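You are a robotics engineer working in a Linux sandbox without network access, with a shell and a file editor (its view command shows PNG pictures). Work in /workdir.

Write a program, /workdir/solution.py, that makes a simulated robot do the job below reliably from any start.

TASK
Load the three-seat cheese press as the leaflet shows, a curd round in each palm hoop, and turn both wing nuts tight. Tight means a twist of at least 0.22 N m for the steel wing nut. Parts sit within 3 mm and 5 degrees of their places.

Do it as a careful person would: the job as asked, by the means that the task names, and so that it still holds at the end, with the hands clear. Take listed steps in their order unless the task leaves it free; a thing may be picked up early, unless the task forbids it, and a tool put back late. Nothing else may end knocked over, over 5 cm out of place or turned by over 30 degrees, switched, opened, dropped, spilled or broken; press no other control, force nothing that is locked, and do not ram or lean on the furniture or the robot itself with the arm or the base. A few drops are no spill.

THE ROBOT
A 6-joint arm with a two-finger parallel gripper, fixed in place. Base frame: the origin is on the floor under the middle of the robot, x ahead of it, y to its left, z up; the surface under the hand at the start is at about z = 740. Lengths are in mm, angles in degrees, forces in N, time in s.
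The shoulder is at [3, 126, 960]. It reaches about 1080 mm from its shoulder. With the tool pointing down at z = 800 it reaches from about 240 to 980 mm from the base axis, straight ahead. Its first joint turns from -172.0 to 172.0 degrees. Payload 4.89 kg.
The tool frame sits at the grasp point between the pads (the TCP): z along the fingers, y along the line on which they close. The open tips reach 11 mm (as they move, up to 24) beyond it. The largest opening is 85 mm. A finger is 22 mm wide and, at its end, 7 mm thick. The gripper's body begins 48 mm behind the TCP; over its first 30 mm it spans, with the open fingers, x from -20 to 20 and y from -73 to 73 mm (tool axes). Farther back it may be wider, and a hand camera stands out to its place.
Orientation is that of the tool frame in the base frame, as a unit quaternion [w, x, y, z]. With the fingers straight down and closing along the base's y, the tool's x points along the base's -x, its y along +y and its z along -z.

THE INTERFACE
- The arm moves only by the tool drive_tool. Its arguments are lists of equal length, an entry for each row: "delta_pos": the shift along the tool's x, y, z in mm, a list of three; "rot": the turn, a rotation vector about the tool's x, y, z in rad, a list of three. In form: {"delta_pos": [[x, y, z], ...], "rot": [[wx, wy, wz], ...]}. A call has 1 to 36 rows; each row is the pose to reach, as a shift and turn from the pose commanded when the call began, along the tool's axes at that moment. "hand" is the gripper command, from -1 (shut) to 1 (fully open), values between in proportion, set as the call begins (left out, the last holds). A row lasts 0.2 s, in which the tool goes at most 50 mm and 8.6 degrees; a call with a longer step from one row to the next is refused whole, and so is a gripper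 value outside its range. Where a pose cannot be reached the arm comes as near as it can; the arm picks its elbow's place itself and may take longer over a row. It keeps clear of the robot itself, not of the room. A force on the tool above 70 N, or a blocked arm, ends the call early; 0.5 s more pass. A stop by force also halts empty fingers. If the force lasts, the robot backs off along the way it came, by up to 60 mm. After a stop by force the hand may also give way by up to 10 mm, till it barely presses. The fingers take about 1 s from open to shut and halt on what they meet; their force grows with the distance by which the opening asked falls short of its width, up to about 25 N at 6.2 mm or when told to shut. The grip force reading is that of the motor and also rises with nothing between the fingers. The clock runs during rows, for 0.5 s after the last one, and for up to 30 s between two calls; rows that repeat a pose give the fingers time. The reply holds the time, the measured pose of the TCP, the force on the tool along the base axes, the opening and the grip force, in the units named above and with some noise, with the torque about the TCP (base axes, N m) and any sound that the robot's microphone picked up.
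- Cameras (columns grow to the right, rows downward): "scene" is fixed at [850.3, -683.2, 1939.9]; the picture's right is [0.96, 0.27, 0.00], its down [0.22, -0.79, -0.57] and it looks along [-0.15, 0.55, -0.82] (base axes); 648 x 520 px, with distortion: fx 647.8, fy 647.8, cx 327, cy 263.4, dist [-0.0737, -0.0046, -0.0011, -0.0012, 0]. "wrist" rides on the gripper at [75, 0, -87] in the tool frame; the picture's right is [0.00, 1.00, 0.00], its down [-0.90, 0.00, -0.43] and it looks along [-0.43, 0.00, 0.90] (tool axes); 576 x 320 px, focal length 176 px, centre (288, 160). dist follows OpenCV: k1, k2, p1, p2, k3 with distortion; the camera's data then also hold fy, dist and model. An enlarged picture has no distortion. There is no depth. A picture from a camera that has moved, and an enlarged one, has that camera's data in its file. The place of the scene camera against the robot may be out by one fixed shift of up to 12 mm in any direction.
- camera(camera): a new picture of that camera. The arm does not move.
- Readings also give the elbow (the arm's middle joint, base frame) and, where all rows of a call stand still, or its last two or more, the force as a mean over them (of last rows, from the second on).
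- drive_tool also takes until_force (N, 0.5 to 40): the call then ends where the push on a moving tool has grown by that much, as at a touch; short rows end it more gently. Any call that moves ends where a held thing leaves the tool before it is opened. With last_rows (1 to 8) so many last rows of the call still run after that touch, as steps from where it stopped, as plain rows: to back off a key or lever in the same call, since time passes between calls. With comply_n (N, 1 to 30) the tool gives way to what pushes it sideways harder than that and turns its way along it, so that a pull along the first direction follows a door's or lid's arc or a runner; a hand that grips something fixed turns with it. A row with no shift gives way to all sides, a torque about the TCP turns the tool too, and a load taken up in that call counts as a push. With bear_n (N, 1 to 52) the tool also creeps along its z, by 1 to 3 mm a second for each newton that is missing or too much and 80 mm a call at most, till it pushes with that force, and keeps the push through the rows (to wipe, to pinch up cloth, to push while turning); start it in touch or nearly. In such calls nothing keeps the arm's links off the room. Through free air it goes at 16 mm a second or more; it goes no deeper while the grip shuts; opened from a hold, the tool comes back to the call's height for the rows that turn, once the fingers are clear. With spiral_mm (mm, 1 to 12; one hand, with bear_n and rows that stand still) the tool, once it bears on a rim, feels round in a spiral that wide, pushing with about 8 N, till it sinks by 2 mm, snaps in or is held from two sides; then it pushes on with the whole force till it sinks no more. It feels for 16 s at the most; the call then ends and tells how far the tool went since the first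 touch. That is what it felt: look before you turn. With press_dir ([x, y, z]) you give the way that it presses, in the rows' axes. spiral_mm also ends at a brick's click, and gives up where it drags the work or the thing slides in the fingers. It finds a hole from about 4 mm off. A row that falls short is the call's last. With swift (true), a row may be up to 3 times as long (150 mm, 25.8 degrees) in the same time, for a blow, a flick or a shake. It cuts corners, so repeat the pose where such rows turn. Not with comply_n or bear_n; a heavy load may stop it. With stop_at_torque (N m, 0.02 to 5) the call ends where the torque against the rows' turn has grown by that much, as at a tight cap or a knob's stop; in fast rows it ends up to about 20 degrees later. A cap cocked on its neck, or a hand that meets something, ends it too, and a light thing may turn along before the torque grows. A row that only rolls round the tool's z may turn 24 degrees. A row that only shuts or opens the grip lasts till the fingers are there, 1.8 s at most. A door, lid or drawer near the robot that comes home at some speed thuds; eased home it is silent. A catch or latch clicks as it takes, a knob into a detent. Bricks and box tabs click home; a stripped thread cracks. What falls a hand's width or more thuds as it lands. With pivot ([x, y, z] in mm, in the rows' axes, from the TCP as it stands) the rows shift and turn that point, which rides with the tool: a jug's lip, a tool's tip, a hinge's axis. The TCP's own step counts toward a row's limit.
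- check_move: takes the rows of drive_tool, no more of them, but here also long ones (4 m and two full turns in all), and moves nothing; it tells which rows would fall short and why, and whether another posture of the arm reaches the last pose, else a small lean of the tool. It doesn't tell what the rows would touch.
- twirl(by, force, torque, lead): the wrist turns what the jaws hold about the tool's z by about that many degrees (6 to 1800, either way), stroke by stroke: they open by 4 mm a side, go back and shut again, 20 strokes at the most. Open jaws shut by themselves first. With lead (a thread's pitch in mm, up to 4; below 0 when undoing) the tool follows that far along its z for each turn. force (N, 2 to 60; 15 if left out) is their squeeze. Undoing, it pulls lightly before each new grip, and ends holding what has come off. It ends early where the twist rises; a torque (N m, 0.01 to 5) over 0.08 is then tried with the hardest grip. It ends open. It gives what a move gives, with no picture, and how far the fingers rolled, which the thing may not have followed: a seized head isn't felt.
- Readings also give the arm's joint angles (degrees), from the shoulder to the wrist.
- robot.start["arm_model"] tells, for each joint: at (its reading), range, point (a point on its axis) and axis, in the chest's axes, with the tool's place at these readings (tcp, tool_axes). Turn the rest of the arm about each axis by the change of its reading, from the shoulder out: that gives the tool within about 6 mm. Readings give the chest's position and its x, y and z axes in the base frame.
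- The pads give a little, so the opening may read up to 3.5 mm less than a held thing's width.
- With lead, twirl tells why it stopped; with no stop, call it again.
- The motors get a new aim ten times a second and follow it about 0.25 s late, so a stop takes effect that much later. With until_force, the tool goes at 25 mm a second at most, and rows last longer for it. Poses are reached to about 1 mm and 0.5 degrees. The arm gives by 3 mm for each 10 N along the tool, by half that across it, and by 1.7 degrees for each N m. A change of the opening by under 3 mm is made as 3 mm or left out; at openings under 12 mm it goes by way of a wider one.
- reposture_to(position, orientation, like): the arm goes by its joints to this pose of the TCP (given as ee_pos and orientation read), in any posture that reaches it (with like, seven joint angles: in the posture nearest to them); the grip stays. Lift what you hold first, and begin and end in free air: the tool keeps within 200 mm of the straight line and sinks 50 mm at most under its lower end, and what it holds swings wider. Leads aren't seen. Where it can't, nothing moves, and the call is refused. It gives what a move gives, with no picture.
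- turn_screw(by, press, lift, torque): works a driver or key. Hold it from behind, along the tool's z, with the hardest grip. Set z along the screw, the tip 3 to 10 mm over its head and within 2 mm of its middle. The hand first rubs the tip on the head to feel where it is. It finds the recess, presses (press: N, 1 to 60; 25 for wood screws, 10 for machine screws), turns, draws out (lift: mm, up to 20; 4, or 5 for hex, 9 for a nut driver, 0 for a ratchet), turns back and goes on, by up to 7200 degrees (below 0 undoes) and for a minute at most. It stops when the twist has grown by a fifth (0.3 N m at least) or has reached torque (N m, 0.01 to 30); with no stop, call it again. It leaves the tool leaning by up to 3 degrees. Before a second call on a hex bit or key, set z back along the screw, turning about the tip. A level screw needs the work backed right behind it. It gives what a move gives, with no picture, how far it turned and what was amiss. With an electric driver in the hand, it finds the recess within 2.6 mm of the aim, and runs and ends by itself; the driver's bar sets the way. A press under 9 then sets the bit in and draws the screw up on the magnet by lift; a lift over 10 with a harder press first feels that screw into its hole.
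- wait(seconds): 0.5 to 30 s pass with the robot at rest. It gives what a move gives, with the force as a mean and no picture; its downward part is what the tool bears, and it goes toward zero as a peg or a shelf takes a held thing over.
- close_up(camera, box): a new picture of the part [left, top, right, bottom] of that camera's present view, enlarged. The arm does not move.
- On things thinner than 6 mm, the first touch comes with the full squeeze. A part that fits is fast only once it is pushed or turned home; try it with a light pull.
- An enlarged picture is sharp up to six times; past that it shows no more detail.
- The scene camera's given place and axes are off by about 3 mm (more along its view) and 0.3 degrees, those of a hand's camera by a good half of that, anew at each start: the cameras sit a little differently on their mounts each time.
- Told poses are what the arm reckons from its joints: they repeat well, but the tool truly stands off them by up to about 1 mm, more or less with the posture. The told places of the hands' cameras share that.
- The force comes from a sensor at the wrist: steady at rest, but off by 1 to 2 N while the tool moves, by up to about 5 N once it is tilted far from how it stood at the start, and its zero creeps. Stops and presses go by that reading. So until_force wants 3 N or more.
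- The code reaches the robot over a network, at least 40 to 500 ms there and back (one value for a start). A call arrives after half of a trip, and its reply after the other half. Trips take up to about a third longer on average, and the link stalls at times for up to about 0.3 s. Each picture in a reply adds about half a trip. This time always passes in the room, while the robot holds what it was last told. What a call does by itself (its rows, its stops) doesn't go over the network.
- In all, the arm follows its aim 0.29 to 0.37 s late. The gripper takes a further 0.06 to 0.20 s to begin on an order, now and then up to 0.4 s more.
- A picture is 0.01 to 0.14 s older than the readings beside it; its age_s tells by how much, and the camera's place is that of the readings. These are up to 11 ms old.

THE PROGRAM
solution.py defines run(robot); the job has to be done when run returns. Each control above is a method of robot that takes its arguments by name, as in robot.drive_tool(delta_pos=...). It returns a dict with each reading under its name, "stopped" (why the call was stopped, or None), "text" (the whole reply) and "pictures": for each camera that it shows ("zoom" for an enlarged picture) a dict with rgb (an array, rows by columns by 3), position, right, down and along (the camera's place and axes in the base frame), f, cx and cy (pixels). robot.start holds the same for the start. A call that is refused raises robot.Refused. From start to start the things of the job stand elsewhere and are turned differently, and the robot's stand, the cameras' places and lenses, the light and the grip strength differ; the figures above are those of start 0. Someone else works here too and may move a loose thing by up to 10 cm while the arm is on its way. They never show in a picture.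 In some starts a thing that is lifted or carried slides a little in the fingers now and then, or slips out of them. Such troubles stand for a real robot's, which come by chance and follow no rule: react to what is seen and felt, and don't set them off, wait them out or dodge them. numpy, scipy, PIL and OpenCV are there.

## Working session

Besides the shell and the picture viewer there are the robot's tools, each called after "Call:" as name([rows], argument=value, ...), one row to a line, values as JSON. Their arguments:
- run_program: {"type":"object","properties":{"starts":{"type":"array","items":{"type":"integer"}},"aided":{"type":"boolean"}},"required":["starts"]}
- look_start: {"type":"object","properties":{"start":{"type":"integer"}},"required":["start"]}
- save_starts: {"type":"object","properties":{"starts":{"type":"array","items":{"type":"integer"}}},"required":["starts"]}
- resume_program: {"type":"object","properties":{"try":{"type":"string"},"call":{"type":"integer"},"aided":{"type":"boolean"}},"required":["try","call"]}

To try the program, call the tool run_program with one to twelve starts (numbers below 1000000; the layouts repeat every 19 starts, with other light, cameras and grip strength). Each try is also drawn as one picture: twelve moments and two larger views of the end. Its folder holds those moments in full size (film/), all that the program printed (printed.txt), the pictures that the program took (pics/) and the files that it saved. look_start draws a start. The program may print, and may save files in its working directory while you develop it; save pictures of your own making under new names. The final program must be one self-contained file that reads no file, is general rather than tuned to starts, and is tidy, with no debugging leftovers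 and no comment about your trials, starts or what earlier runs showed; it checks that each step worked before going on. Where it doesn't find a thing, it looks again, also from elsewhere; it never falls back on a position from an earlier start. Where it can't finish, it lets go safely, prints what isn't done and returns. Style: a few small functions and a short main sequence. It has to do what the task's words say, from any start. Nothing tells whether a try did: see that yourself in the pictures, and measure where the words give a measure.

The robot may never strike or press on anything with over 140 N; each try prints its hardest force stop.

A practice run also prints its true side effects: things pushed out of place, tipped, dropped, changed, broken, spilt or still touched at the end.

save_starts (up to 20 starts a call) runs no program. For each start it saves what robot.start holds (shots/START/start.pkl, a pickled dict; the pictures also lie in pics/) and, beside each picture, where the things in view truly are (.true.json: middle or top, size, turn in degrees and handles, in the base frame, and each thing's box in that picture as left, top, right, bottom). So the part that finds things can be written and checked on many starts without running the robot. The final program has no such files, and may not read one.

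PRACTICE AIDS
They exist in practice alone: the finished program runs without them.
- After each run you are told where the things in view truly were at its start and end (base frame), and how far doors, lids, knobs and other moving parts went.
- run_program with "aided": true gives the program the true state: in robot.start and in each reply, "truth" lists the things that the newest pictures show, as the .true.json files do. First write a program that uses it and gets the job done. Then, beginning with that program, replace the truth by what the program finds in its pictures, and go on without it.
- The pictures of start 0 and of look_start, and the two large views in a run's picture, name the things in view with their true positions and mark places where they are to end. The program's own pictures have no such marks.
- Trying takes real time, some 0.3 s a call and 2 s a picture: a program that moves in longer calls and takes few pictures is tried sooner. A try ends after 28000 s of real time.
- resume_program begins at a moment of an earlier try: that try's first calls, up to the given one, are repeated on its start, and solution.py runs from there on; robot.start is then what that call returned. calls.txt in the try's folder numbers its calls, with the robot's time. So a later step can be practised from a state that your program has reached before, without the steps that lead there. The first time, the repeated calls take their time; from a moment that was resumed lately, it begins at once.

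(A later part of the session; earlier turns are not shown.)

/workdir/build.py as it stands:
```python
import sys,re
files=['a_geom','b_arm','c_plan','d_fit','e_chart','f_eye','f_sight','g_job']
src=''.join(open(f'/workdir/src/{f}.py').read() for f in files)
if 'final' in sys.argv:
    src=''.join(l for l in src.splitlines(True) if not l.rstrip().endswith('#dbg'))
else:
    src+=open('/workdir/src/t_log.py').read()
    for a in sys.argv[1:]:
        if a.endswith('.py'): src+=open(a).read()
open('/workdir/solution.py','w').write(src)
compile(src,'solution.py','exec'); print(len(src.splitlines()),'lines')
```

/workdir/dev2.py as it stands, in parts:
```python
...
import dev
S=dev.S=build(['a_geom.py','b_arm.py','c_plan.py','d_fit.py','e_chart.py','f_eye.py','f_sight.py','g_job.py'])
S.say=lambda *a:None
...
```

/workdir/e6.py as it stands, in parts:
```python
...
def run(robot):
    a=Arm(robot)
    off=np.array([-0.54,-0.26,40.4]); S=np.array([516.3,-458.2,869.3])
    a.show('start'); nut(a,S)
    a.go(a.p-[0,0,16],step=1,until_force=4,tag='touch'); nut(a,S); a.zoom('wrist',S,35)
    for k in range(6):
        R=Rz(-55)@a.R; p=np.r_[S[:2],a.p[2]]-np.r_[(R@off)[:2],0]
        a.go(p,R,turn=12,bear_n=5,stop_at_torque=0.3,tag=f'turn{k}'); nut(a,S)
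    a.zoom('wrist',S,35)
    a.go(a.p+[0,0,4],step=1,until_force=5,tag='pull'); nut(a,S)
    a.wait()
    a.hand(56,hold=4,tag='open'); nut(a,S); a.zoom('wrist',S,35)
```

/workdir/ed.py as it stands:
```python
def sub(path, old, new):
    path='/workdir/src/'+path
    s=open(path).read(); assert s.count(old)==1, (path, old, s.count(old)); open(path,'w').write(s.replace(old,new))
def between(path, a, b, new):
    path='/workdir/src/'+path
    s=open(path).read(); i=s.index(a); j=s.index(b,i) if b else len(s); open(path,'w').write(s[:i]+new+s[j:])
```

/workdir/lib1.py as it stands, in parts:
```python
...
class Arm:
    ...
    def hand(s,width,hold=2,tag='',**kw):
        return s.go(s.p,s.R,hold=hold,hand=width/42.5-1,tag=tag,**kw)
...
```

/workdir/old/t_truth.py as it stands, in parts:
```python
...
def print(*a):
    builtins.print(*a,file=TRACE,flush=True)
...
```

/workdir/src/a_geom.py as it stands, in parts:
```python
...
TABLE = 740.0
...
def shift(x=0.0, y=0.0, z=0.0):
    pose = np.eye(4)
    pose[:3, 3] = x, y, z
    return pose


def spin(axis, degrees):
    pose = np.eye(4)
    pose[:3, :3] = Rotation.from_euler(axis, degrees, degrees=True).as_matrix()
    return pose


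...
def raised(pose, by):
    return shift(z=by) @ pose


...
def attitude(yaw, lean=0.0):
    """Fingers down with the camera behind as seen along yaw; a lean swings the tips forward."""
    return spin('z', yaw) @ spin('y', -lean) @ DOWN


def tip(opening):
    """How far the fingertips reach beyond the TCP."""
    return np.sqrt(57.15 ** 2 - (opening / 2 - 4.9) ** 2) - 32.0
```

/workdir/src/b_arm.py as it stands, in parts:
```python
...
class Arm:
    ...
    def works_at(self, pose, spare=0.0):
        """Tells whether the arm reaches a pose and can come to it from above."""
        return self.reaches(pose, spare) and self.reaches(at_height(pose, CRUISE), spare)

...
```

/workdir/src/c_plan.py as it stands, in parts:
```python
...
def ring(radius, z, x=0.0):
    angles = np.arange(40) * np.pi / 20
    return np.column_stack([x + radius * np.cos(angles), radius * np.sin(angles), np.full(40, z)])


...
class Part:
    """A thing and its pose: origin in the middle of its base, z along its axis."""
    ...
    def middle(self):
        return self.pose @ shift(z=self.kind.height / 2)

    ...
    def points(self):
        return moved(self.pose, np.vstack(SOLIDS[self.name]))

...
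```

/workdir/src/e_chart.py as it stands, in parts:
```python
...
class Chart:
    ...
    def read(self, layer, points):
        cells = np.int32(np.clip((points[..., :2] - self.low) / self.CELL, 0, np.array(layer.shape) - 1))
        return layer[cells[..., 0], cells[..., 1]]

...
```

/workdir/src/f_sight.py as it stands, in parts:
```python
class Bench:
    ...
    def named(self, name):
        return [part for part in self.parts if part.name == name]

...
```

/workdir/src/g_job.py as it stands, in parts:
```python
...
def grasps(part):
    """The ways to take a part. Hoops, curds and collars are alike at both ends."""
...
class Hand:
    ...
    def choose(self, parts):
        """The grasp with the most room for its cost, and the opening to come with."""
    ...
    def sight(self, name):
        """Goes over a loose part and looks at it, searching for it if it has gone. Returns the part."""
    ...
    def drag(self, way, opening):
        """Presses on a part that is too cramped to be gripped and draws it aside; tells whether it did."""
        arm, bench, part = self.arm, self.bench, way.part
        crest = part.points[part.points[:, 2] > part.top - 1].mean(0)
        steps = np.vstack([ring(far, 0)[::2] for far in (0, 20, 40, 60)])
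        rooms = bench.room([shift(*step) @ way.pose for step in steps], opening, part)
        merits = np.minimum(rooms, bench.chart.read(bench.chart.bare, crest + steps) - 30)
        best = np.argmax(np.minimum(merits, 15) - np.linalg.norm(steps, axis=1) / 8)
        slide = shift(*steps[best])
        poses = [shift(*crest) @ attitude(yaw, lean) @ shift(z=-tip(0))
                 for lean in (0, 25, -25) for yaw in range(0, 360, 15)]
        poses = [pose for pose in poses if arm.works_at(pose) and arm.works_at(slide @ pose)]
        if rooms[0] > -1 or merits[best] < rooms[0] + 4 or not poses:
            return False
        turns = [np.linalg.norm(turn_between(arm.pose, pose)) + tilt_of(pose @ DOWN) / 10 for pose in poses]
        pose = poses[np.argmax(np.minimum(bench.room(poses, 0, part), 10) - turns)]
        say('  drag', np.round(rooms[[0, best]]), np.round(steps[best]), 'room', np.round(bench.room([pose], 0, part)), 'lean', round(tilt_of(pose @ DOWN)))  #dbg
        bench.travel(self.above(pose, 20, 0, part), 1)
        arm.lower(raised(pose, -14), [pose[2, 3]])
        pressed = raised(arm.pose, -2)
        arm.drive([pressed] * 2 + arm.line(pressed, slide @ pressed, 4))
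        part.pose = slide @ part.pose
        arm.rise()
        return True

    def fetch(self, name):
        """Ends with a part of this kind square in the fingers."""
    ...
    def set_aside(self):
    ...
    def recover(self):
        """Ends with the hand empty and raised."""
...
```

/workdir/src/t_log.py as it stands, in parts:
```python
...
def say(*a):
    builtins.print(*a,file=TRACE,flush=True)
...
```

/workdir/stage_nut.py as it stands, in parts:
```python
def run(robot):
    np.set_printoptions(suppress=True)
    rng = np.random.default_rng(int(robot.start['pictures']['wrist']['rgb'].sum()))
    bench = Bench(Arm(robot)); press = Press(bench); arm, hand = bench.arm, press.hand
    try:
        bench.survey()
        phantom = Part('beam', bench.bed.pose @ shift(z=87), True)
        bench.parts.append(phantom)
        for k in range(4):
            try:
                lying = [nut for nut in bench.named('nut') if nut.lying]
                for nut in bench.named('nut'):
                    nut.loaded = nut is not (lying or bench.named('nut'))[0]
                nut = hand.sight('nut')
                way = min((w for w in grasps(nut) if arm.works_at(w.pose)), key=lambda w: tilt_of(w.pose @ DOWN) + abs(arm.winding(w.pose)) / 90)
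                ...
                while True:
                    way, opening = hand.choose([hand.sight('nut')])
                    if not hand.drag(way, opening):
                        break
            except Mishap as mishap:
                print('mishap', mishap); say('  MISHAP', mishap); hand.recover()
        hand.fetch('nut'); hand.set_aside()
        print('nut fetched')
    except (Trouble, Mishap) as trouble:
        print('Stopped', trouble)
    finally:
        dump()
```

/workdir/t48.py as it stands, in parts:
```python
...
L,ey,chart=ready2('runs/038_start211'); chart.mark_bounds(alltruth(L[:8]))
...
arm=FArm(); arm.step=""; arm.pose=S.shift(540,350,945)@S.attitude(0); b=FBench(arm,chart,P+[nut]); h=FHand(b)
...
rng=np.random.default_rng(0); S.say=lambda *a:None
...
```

```bash
cd /workdir; for r in runs/040_*; do echo "== $r"; grep -v '^    \|travel cost\|found' $r/trace.txt | cut -c1-120 | grep -v '  grasp.*room [1-9][0-9] ' | head -42; done
```

```text
== runs/040_start211
  look nut 0.6 [561.4 343.  750.2] tilt 103 moved 0.3 ERR [-0.4 -1.   0.4] ttilt 103 dyaw 1
  skim touched -1.7
  DROPPED 0
  grasp nut [556. 323. 795.] merit -27.8 room 6 slant 123 roll -117 opening 62
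  look nut 0.72 [556.3 341.7 740. ] tilt 0 moved 2.6 ERR [ 0.3 -1.3 -0.5] ttilt 0 dyaw 0
  look nut 0.63 [367.2 615.8 750.2] tilt 103 moved 1.1 ERR [ 0.3 -0.9  0.4] ttilt 103 dyaw 0
  skim touched -1.9
  DROPPED 1
  look nut 0.65 [430.6 243.2 740. ] tilt 0 moved 7.9 ERR [-0.4 -1.8 -0.5] ttilt 0 dyaw 0
  grasp nut [439. 223. 781.] merit -7.7 room 3 slant 45 roll -50 opening 12.5
  look nut 0.83 [555.9 341.5 740. ] tilt 0 moved 0.4 ERR [-0.1 -1.5 -0.5] ttilt 0 dyaw 1
  DROPPED 2
  look nut 0.82 [552.6 330.4 740. ] tilt 0 moved 0.4 ERR [-0.4 -1.6 -0.5] ttilt 0 dyaw 0
  grasp nut [570. 324. 782.] merit -2.1 room 7 slant 32 roll -28 opening 20.5
  grasp nut [570. 324. 782.] merit -2.1 room 7 slant 32 roll -28 opening 20.5
  look nut 0.81 [552.7 330.3 740. ] tilt 0 moved 0.1 ERR [-0.3 -1.7 -0.5] ttilt 0 dyaw 0
  DROPPED 3
  look nut 0.72 [470.9 198.4 740. ] tilt 0 moved 10.7 ERR [-0.1 -1.6 -0.5] ttilt 0 dyaw 1
  grasp nut [475. 183. 782.] merit -4.3 room 5 slant 20 roll 111 opening 12.5
  grasp nut [475. 183. 782.] merit -4.3 room 5 slant 20 roll 111 opening 12.5
  look nut 0.75 [471.1 198.4 740. ] tilt 0 moved 0.2 ERR [ 0.1 -1.6 -0.5] ttilt 0 dyaw 0
  grasp nut [475. 183. 782.] merit -4.5 room 5 slant 20 roll 111 opening 12.5
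  aside [381. 168. 740.] tilt 0 merit 0
  look nut 0.82 [380.3 167.9 740. ] tilt 0 moved 0.6 ERR [ 0.3 -2.1 -0.5] ttilt 0 dyaw 0
  aside [381. 168. 740.] tilt 0 merit 0
== runs/040_start216
  look nut 0.58 [598.7 -24.  750.2] tilt 103 moved 1.3 ERR [-0.7  0.7  0.4] ttilt 103 dyaw 0
  skim touched -1.1
  DROPPED 0
  grasp nut [ 577. -366.  795.] merit -18.6 room 3 slant 83 roll -118 opening 54
  look nut 0.68 [ 591.7 -362.3  740. ] tilt 0 moved 7.3 ERR [-0.3  1.7 -0.5] ttilt 0 dyaw 1
  grasp nut [ 596. -384.  781.] merit -4.5 room 5 slant 45 roll -18 opening 12.5
  look nut 0.92 [368.8 -25.3 750.2] tilt 103 moved 0.5 ERR [-0.2  0.8  0.4] ttilt 103 dyaw 1
  skim touched -1.6
  DROPPED 1
  grasp nut [ 580. -379.  795.] merit -17.0 room 4 slant 83 roll 61 opening 62
  look nut 0.25 [ 591.9 -361.3  740. ] tilt 0 moved 17.7 ERR [-0.1  0.7 -0.5] ttilt 0 dyaw 0
  search nut [ 602. -376.  779.]
== runs/040_start218
  look nut 0.62 [583.3 497.5 750.2] tilt 103 moved 0.9 ERR [0.8 0.3 0.4] ttilt 103 dyaw 1
  skim touched -1.6
  DROPPED 0
  grasp nut [689. 176. 794.] merit -9.1 room 5 slant 58 roll 53 opening 62
  look nut 0.76 [686.7 173.5 740. ] tilt 0 moved 24.4 ERR [ 0.7 -0.5 -0.5] ttilt 0 dyaw 0
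  grasp nut [685. 175. 780.] merit -0.5 room 0 slant 0 roll 40 opening 12.5
  look nut 0.62 [369.7 253.6 750.2] tilt 103 moved 1.4 ERR [ 0.5 -0.2  0.4] ttilt 103 dyaw 1
  skim touched -1.8
  DROPPED 1
  grasp nut [674. -17. 792.] merit -22.6 room 5 slant 103 roll 122 opening 62
  look nut 0.67 [680.4 -36.8 740. ] tilt 0 moved 1.6 ERR [ 0.4  0.2 -0.5] ttilt 0 dyaw 0
  grasp nut [681. -39. 780.] merit 1.2 room 2 slant 0 roll 44 opening 12.5
  grasp nut [685. 175. 780.] merit -1.2 room 0 slant 0 roll 40 opening 12.5
  look nut 0.8 [686.5 173.4 740. ] tilt 0 moved 0.2 ERR [ 0.5 -0.6 -0.5] ttilt 0 dyaw 0
  DROPPED 2
  look nut 0.76 [557.   69.2 740. ] tilt 0 moved 6.0 ERR [-0.   0.2 -0.5] ttilt 0 dyaw 0
  grasp nut [537.  61. 781.] merit -4.2 room 6 slant 45 roll 40 opening 12.5
  grasp nut [537.  61. 781.] merit -4.2 room 6 slant 45 roll 40 opening 12.5
  look nut 0.8 [557.1  69.3 740. ] tilt 0 moved 0.2 ERR [ 0.1  0.3 -0.5] ttilt 0 dyaw 0
  MISHAP the fingers met something beside a nut
  grasp nut [556.  71. 780.] merit -0.0 room 2 slant 0 roll -149 opening 12.5
  look nut 0.8 [557.5  69.  740. ] tilt 0 moved 0.5 ERR [ 0.5 -0.  -0.5] ttilt 0 dyaw 1
  grasp nut [557.  71. 780.] merit 0.4 room 2 slant 0 roll -149 opening 12.5
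  aside [617. 160. 740.] tilt 0 merit 0
```

```bash
cd /workdir; python - <<'E'
from ed import *
between('g_job.py',"        arm, bench, part = self.arm, self.bench, way.part\n        crest","        turns = [np.linalg.norm","""        arm, bench, part = self.arm, self.bench, way.part
        room, plumb = bench.room([way.pose], opening, part)[0], next(grasps(part)).pose
        if room > -1:
            return False
        crest = part.points[part.points[:, 2] > part.top - 1].mean(0)
        steps = np.vstack([ring(far, 0)[::2] for far in (20, 40, 60)])
        rooms = np.maximum(*(bench.room([shift(*step) @ plumb @ spin('z', turn) for step in steps], opening, part)
                             for turn in (0, 180)))
        rooms = np.minimum(rooms, bench.chart.read(bench.chart.bare, crest + steps) - 30)
        best = np.argmax(np.minimum(rooms, 15) - np.linalg.norm(steps, axis=1) / 8)
        slide = shift(*steps[best])
        poses = [shift(*crest) @ attitude(yaw, lean) @ shift(z=-tip(0))
                 for lean in (0, 25, -25) for yaw in range(0, 360, 15)]
        poses = [pose for pose in poses if arm.works_at(pose) and arm.works_at(slide @ pose)]
        if rooms[best] < room + 4 or not poses:
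            return False
""")
sub('g_job.py',"np.round(rooms[[0, best]])","round(room), round(rooms[best])")
s=open('/workdir/stage_nut.py').read()
i=s.index("        phantom = Part("); j=s.index("    except (Trouble, Mishap)")
s=s[:i]+'''        for k in range(6):
            try:
                for n, nut in enumerate(bench.named('nut')):
                    nut.loaded = n != k % 2
                nut = hand.sight('nut')
                for _ in range(60):
                    base = shift(*nut.middle[:2, 3], TABLE) @ spin('z', rng.uniform(0, 360)) @ shift(rng.uniform(-100, 100), 72 - 6 * (not nut.lying))
                    phantoms = [Part('bed', base, True), Part('beam', raised(base, 87), True)]
                    bench.parts += phantoms
                    way, opening = hand.choose([nut])
                    done = hand.drag(way, opening)
                    for phantom in phantoms:
                        bench.parts.remove(phantom)
                    if done:
                        break
                hand.sight('nut')
                if k == 3:
                    hand.fetch('nut'); hand.set_aside()
            except Mishap as mishap:
                print('mishap', mishap); say('  MISHAP', mishap); hand.recover()
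'''+s[j:]
open('/workdir/stage_nut.py','w').write(s)
E
python t48.py | tail -n +16; python build.py stage_nut.py
```

```text
70 [(-11, 17), 9, (-17, 18), (-15, 17), (-16, 11), (-9, 16), (-11, 17), (-7, 18), (-13, 31), (-16, 14), 4, (-11, 20), (-16, 10), (-9, 17)]
80 [(-1, 22), (-14, 5), (-10, 13), (-11, 7), (-11, 9), (-6, 11), (-3, 19), (-7, 18), (-15, 11), 7, (-10, 13), (-15, 8), (-5, 15), -1]
90 [14, 28, 13, 28, 9, 1, 3, (-2, 19), 12, 11, 19, 2, 0, (-3, 14)]
100 [11, 5, 6, 7, 8, 8, 30, -1, 2, 6, 3, 6, 3, 20]
110 [19, 28, 8, 18, 31, 2, 11, 18, 19, 8, 10, 19, 16, 9]
1616 lines
```

Call:
run_program(starts=[211,218], aided=true)

```text
start 211: the program ran to its end; ended at 246 s after 86 calls; force stops 0; side effects: none; picture: runs/041_start211/film.png
truly, at the start (base frame, mm): three-seat press bed middle [570.0, 205.0, 805.0], turned -44.0 degrees; plaited palm hoop middle [780.0, 47.0, 762.0], turned -110.0 degrees; fresh curd round middle [211.0, 379.0, 755.0], turned -24.0 degrees; beech follower middle [451.0, 94.0, 758.0], turned 82.0 degrees; plaited palm hoop middle [965.0, -118.0, 762.0], turned 112.0 degrees; fresh curd round middle [362.0, 386.0, 765.0], turned 7.0 degrees; beech follower middle [591.0, 19.0, 758.0], turned -71.0 degrees; plaited palm hoop middle [919.0, -15.0, 762.0], turned 83.0 degrees; fresh curd round middle [647.0, 396.0, 755.0], turned 88.0 degrees; beech follower middle [670.0, -84.0, 758.0], turned -108.0 degrees; dark press beam middle [795.0, 211.0, 750.0], turned 143.0 degrees; brass collar middle [501.0, 421.0, 746.0], turned -48.0 degrees; brass collar middle [438.0, 518.0, 746.0], turned 89.0 degrees; steel wing nut middle [574.0, 345.0, 747.0], turned 94.0 degrees; steel wing nut middle [379.0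, 615.0, 747.0], turned 82.0 degrees; white draining board middle [351.0, 426.0, 745.0], turned -60.0 degrees
truly, at the end (base frame, mm): three-seat press bed middle [570.0, 205.0, 805.0], turned -44.0 degrees; plaited palm hoop middle [780.0, 47.0, 762.0], turned -110.0 degrees; fresh curd round middle [211.0, 379.0, 755.0], turned -24.0 degrees; beech follower middle [451.0, 94.0, 758.0], turned 82.0 degrees; plaited palm hoop middle [965.0, -118.0, 762.0], turned 112.0 degrees; fresh curd round middle [362.0, 386.0, 765.0], turned 7.0 degrees; beech follower middle [591.0, 19.0, 758.0], turned -71.0 degrees; plaited palm hoop middle [919.0, -15.0, 762.0], turned 83.0 degrees; fresh curd round middle [647.0, 396.0, 755.0], turned 88.0 degrees; beech follower middle [670.0, -84.0, 758.0], turned -108.0 degrees; dark press beam middle [795.0, 211.0, 750.0], turned 143.0 degrees; brass collar middle [501.0, 421.0, 746.0], turned -48.0 degrees; brass collar middle [438.0, 518.0, 746.0], turned 89.0 degrees; steel wing nut middle [599.0, 314.0, 747.0], turned 94.0 degrees; steel wing nut middle [391.0, 620.0, 753.0], turned 61.0 degrees; aluminium milk churn middle [460.0, 827.0, 893.0], turned -25.0 degrees

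start 218: the program ran to its end; ended at 188 s after 66 calls; force stops 0; side effects: none; picture: runs/041_start218/film.png
truly, at the start (base frame, mm): three-seat press bed middle [629.0, 30.0, 805.0], turned 37.0 degrees; plaited palm hoop middle [520.0, 147.0, 762.0], turned -114.0 degrees; fresh curd round middle [433.0, 365.0, 762.0], turned -89.0 degrees; beech follower middle [888.0, 91.0, 758.0], turned 169.0 degrees; plaited palm hoop middle [1034.0, 25.0, 762.0], turned 157.0 degrees; fresh curd round middle [417.0, 195.0, 755.0], turned 96.0 degrees; beech follower middle [1040.0, -110.0, 758.0], turned 26.0 degrees; plaited palm hoop middle [790.0, -209.0, 762.0], turned -26.0 degrees; fresh curd round middle [439.0, 480.0, 755.0], turned -44.0 degrees; beech follower middle [816.0, 32.0, 758.0], turned -57.0 degrees; dark press beam middle [761.0, 293.0, 750.0], turned -37.0 degrees; brass collar middle [666.0, 564.0, 746.0], turned -41.0 degrees; brass collar middle [275.0, 342.0, 746.0], turned -116.0 degrees; steel wing nut middle [594.0, 493.0, 747.0], turned 69.0 degrees; steel wing nut middle [374.0, 265.0, 747.0], turned 156.0 degrees; white draining board middle [541.0, 316.0, 745.0], turned -31.0 degrees
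truly, at the end (base frame, mm): three-seat press bed middle [629.0, 30.0, 805.0], turned 37.0 degrees; plaited palm hoop middle [520.0, 147.0, 762.0], turned -114.0 degrees; fresh curd round middle [433.0, 365.0, 762.0], turned -89.0 degrees; beech follower middle [888.0, 91.0, 758.0], turned 169.0 degrees; plaited palm hoop middle [1034.0, 25.0, 762.0], turned 157.0 degrees; fresh curd round middle [417.0, 195.0, 755.0], turned 96.0 degrees; beech follower middle [1040.0, -110.0, 758.0], turned 26.0 degrees; plaited palm hoop middle [790.0, -209.0, 762.0], turned -26.0 degrees; fresh curd round middle [439.0, 480.0, 755.0], turned -44.0 degrees; beech follower middle [816.0, 32.0, 758.0], turned -57.0 degrees; dark press beam middle [761.0, 293.0, 750.0], turned -37.0 degrees; brass collar middle [666.0, 564.0, 746.0], turned -41.0 degrees; brass collar middle [275.0, 342.0, 746.0], turned -116.0 degrees; steel wing nut middle [582.0, 483.0, 756.0], turned 111.0 degrees; steel wing nut middle [374.0, 265.0, 747.0], turned 156.0 degrees
Stopped a nut is lost
```

```bash
cd /workdir && ls runs | tail -8 && wc -l src/*.py && for s in 211 218; do echo == $s; grep -v '^    \|travel cost' runs/041_start$s/trace.txt | cut -c1-220 | tail -70; done
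```

```text
039_start216
039_start217
039_start218
040_start211
040_start216
040_start218
041_start211
041_start218
   85 src/a_geom.py
  164 src/b_arm.py
  167 src/c_plan.py
  230 src/d_fit.py
  149 src/e_chart.py
   90 src/f_eye.py
  204 src/f_sight.py
  470 src/g_job.py
   26 src/t_log.py
 1585 total
== 211
  found bed 0.77 [568.3 205.3 740. ] 0
  found beam 0.83 [793.2 210.2 740. ] 0
  found board 0.89 [350.6 423.8 740. ] 0
  found follower 0.85 [669.2 -84.7 740. ] 0
  found follower 0.85 [590.1  18.5 740. ] 0
  found follower 0.85 [450.3  92.7 740. ] 0
  found hoop 0.81 [ 963.5 -117.8  740. ] 0
  found hoop 0.78 [917.5 -14.9 740. ] 0
  found hoop 0.74 [779.4  46.9 740. ] 0
  found curd 0.74 [645.  394.3 740. ] 0
  found curd 0.7 [211.1 377.1 740. ] 0
  found curd 0.59 [361.1 384.3 750. ] 0
  found collar 0.81 [437.3 515.9 740. ] 0
  found collar 0.8 [500.2 419.5 740. ] 0
  found nut 0.66 [560.8 342.8 750.2] 103
  found nut 0.65 [366.1 614.8 750.2] 103
  grasp nut [588. 345. 765.] merit -4.3 room 15 slant 58 roll -9 opening 62
  look nut 0.62 [561.5 343.  750.2] tilt 103 moved 0.8 ERR [-0.3 -1.   0.4] ttilt 103 dyaw 1
  grasp nut [586. 343. 766.] merit -80.9 room -16 slant 71 roll -11 opening 54
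  drag -16 1 [ 12. -38.   0.] room [12.] lean 0
  grasp nut [601. 309. 765.] merit -11.6 room 3 slant 58 roll -7 opening 54
  look nut 0.59 [573.4 310.6 750.2] tilt 103 moved 5.6 ERR [-0.6 -1.8  0.4] ttilt 103 dyaw 3
  grasp nut [393. 611. 765.] merit -4.9 room 21 slant 58 roll -37 opening 62
  look nut 0.62 [367.3 615.6 750.2] tilt 103 moved 1.4 ERR [ 0.4 -1.1  0.4] ttilt 103 dyaw 0
  grasp nut [394. 614. 765.] merit -76.9 room -16 slant 58 roll -38 opening 54
  drag -16 16 [49. 35.  0.] room [3.] lean 0
  grasp nut [440. 648. 766.] merit -7.8 room 15 slant 71 roll -45 opening 62
  look nut 0.5 [409.4 644.3 750.2] tilt 103 moved 9.2 ERR [ 0.5 -1.9  0.4] ttilt 103 dyaw 2
  grasp nut [600. 314. 765.] merit -8.6 room 7 slant 58 roll -6 opening 54
  look nut 0.57 [573.3 310.4 750.2] tilt 103 moved 0.2 ERR [-0.6 -1.9  0.4] ttilt 103 dyaw 3
  grasp nut [600. 314. 765.] merit -8.8 room 5 slant 58 roll -6 opening 62
  grasp nut [598. 312. 766.] merit -81.2 room -16 slant 71 roll -7 opening 54
  drag -16 -8 [ -0. -20.   0.] room [11.] lean 0
  grasp nut [600. 296. 765.] merit -40.0 room -7 slant 58 roll -5 opening 54
  look nut 0.51 [577.3 306.8 750.2] tilt 103 moved 16.9 ERR [-0.5 -1.1  0.4] ttilt 103 dyaw 1
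  grasp nut [604. 309. 765.] merit -8.0 room 5 slant 58 roll -7 opening 54
  look nut 0.56 [577.7 306.5 750.2] tilt 103 moved 0.5 ERR [-0.2 -1.2  0.4] ttilt 103 dyaw 2
  grasp nut [433. 642. 766.] merit -8.8 room 18 slant 71 roll -43 opening 62
  look nut 0.57 [409.4 644.4 750.2] tilt 103 moved 0.2 ERR [ 0.5 -1.8  0.4] ttilt 103 dyaw 2
  grasp nut [434. 644. 766.] merit -77.4 room -15 slant 71 roll -43 opening 54
  drag -15 16 [-38.  12.   0.] room [10.] lean 0
  grasp nut [395. 654. 766.] merit -8.1 room 10 slant 71 roll -46 opening 62
  look nut 0.54 [390.9 648.2 740. ] tilt 0 moved 21.3 ERR [-0.1 -1.8 -0.5] ttilt 0 dyaw 0
  grasp nut [391. 648. 780.] merit 9.5 room 28 slant 0 roll 13 opening 20.5
  look nut 0.75 [390.7 647.5 740. ] tilt 0 moved 0.8 ERR [-0.3 -2.5 -0.5] ttilt 0 dyaw 0
  grasp nut [391. 648. 780.] merit 9.9 room 28 slant 0 roll 13 opening 20.5
  aside [391. 618. 740.] tilt 0 merit 0
  grasp nut [605. 309. 765.] merit -8.8 room 6 slant 58 roll -6 opening 54
  look nut 0.57 [577.5 306.4 750.2] tilt 103 moved 0.3 ERR [-0.4 -1.3  0.4] ttilt 103 dyaw 2
  grasp nut [604. 311. 765.] merit -42.5 room -7 slant 58 roll -6 opening 54
  drag -7 11 [16. 12.  0.] room [-3.] lean 0
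  grasp nut [616. 321. 766.] merit -11.4 room 10 slant 83 roll -10 opening 62
  look nut 0.57 [586.3 311.4 750.2] tilt 103 moved 10.0 ERR [-0.6 -1.3  0.4] ttilt 103 dyaw 2
  grasp nut [391. 617. 780.] merit 8.5 room 56 slant 0 roll 9 opening 20.5
  look nut 0.79 [391.4 617.6 740. ] tilt 0 moved 0.7 ERR [ 0.4 -1.4 -0.5] ttilt 0 dyaw 0
  grasp nut [379. 600. 781.] merit -9.5 room 0 slant 45 roll 9 opening 12.5
  grasp nut [384. 606. 782.] merit -1.7 room 6 slant 10 roll 10 opening 12.5
  grasp nut [400. 629. 782.] merit -35.4 room -7 slant 10 roll 9 opening 12.5
  drag -7 20 [40.  0.  0.] room [2.] lean 25
  grasp nut [431. 618. 780.] merit 9.6 room 45 slant 0 roll 12 opening 20.5
  look nut 0.07 [413.5 626.5 750.2] tilt 103 moved 20.0 ERR [16.5 -4.1 -5.6] ttilt 0 dyaw 89
  search nut [431. 618. 740.]
  found nut 0.62 [391.5 617.6 740. ] 0
  grasp nut [391. 618. 780.] merit 9.6 room 53 slant 0 roll 11 opening 20.5
  look nut 0.78 [391. 618. 740.] tilt 0 moved 0.6 ERR [ 0.  -2.  -0.5] ttilt 0 dyaw 0
== 218
  found bed 0.78 [631.   28.7 740. ] 0
  found beam 0.78 [762.  292.8 740. ] 0
  found board 0.78 [541.8 316.3 740. ] 0
  found follower 0.79 [816.4  31.  740. ] 0
  found follower 0.77 [1040.7 -109.9  740. ] 0
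  found follower 0.74 [889.1  91.2 740. ] 0
  found hoop 0.74 [1036.6   25.2  740. ] 0
  found hoop 0.73 [519.9 145.4 740. ] 0
  found hoop 0.7 [ 791.5 -210.8  740. ] 0
  found curd 0.72 [418.5 194.6 740. ] 0
  found curd 0.69 [439.5 480.8 740. ] 0
  found curd 0.5 [437.6 362.3 745.8] 21
  found collar 0.78 [275.7 343.1 740. ] 0
  found collar 0.69 [667.5 564.8 740. ] 0
  found nut 0.69 [583.9 496.8 750.2] 103
  found nut 0.67 [371.3 253.5 750.2] 103
  grasp nut [609. 488. 765.] merit -5.5 room 25 slant 58 roll -32 opening 62
  look nut 0.63 [583.3 497.4 750.2] tilt 103 moved 0.9 ERR [0.7 0.2 0.4] ttilt 103 dyaw 1
  grasp nut [605. 487. 766.] merit -81.1 room -16 slant 71 roll -40 opening 54
  drag -16 17 [-49. -35.   0.] room [5.] lean 0
  grasp nut [560. 453. 765.] merit -3.9 room 16 slant 58 roll -32 opening 62
  look nut 0.08 [559.6 477.2 750.2] tilt 103 moved 29.1 ERR [-11.4  -0.4  -8.6] ttilt 51 dyaw 5
  search nut [535. 462. 750.]
```

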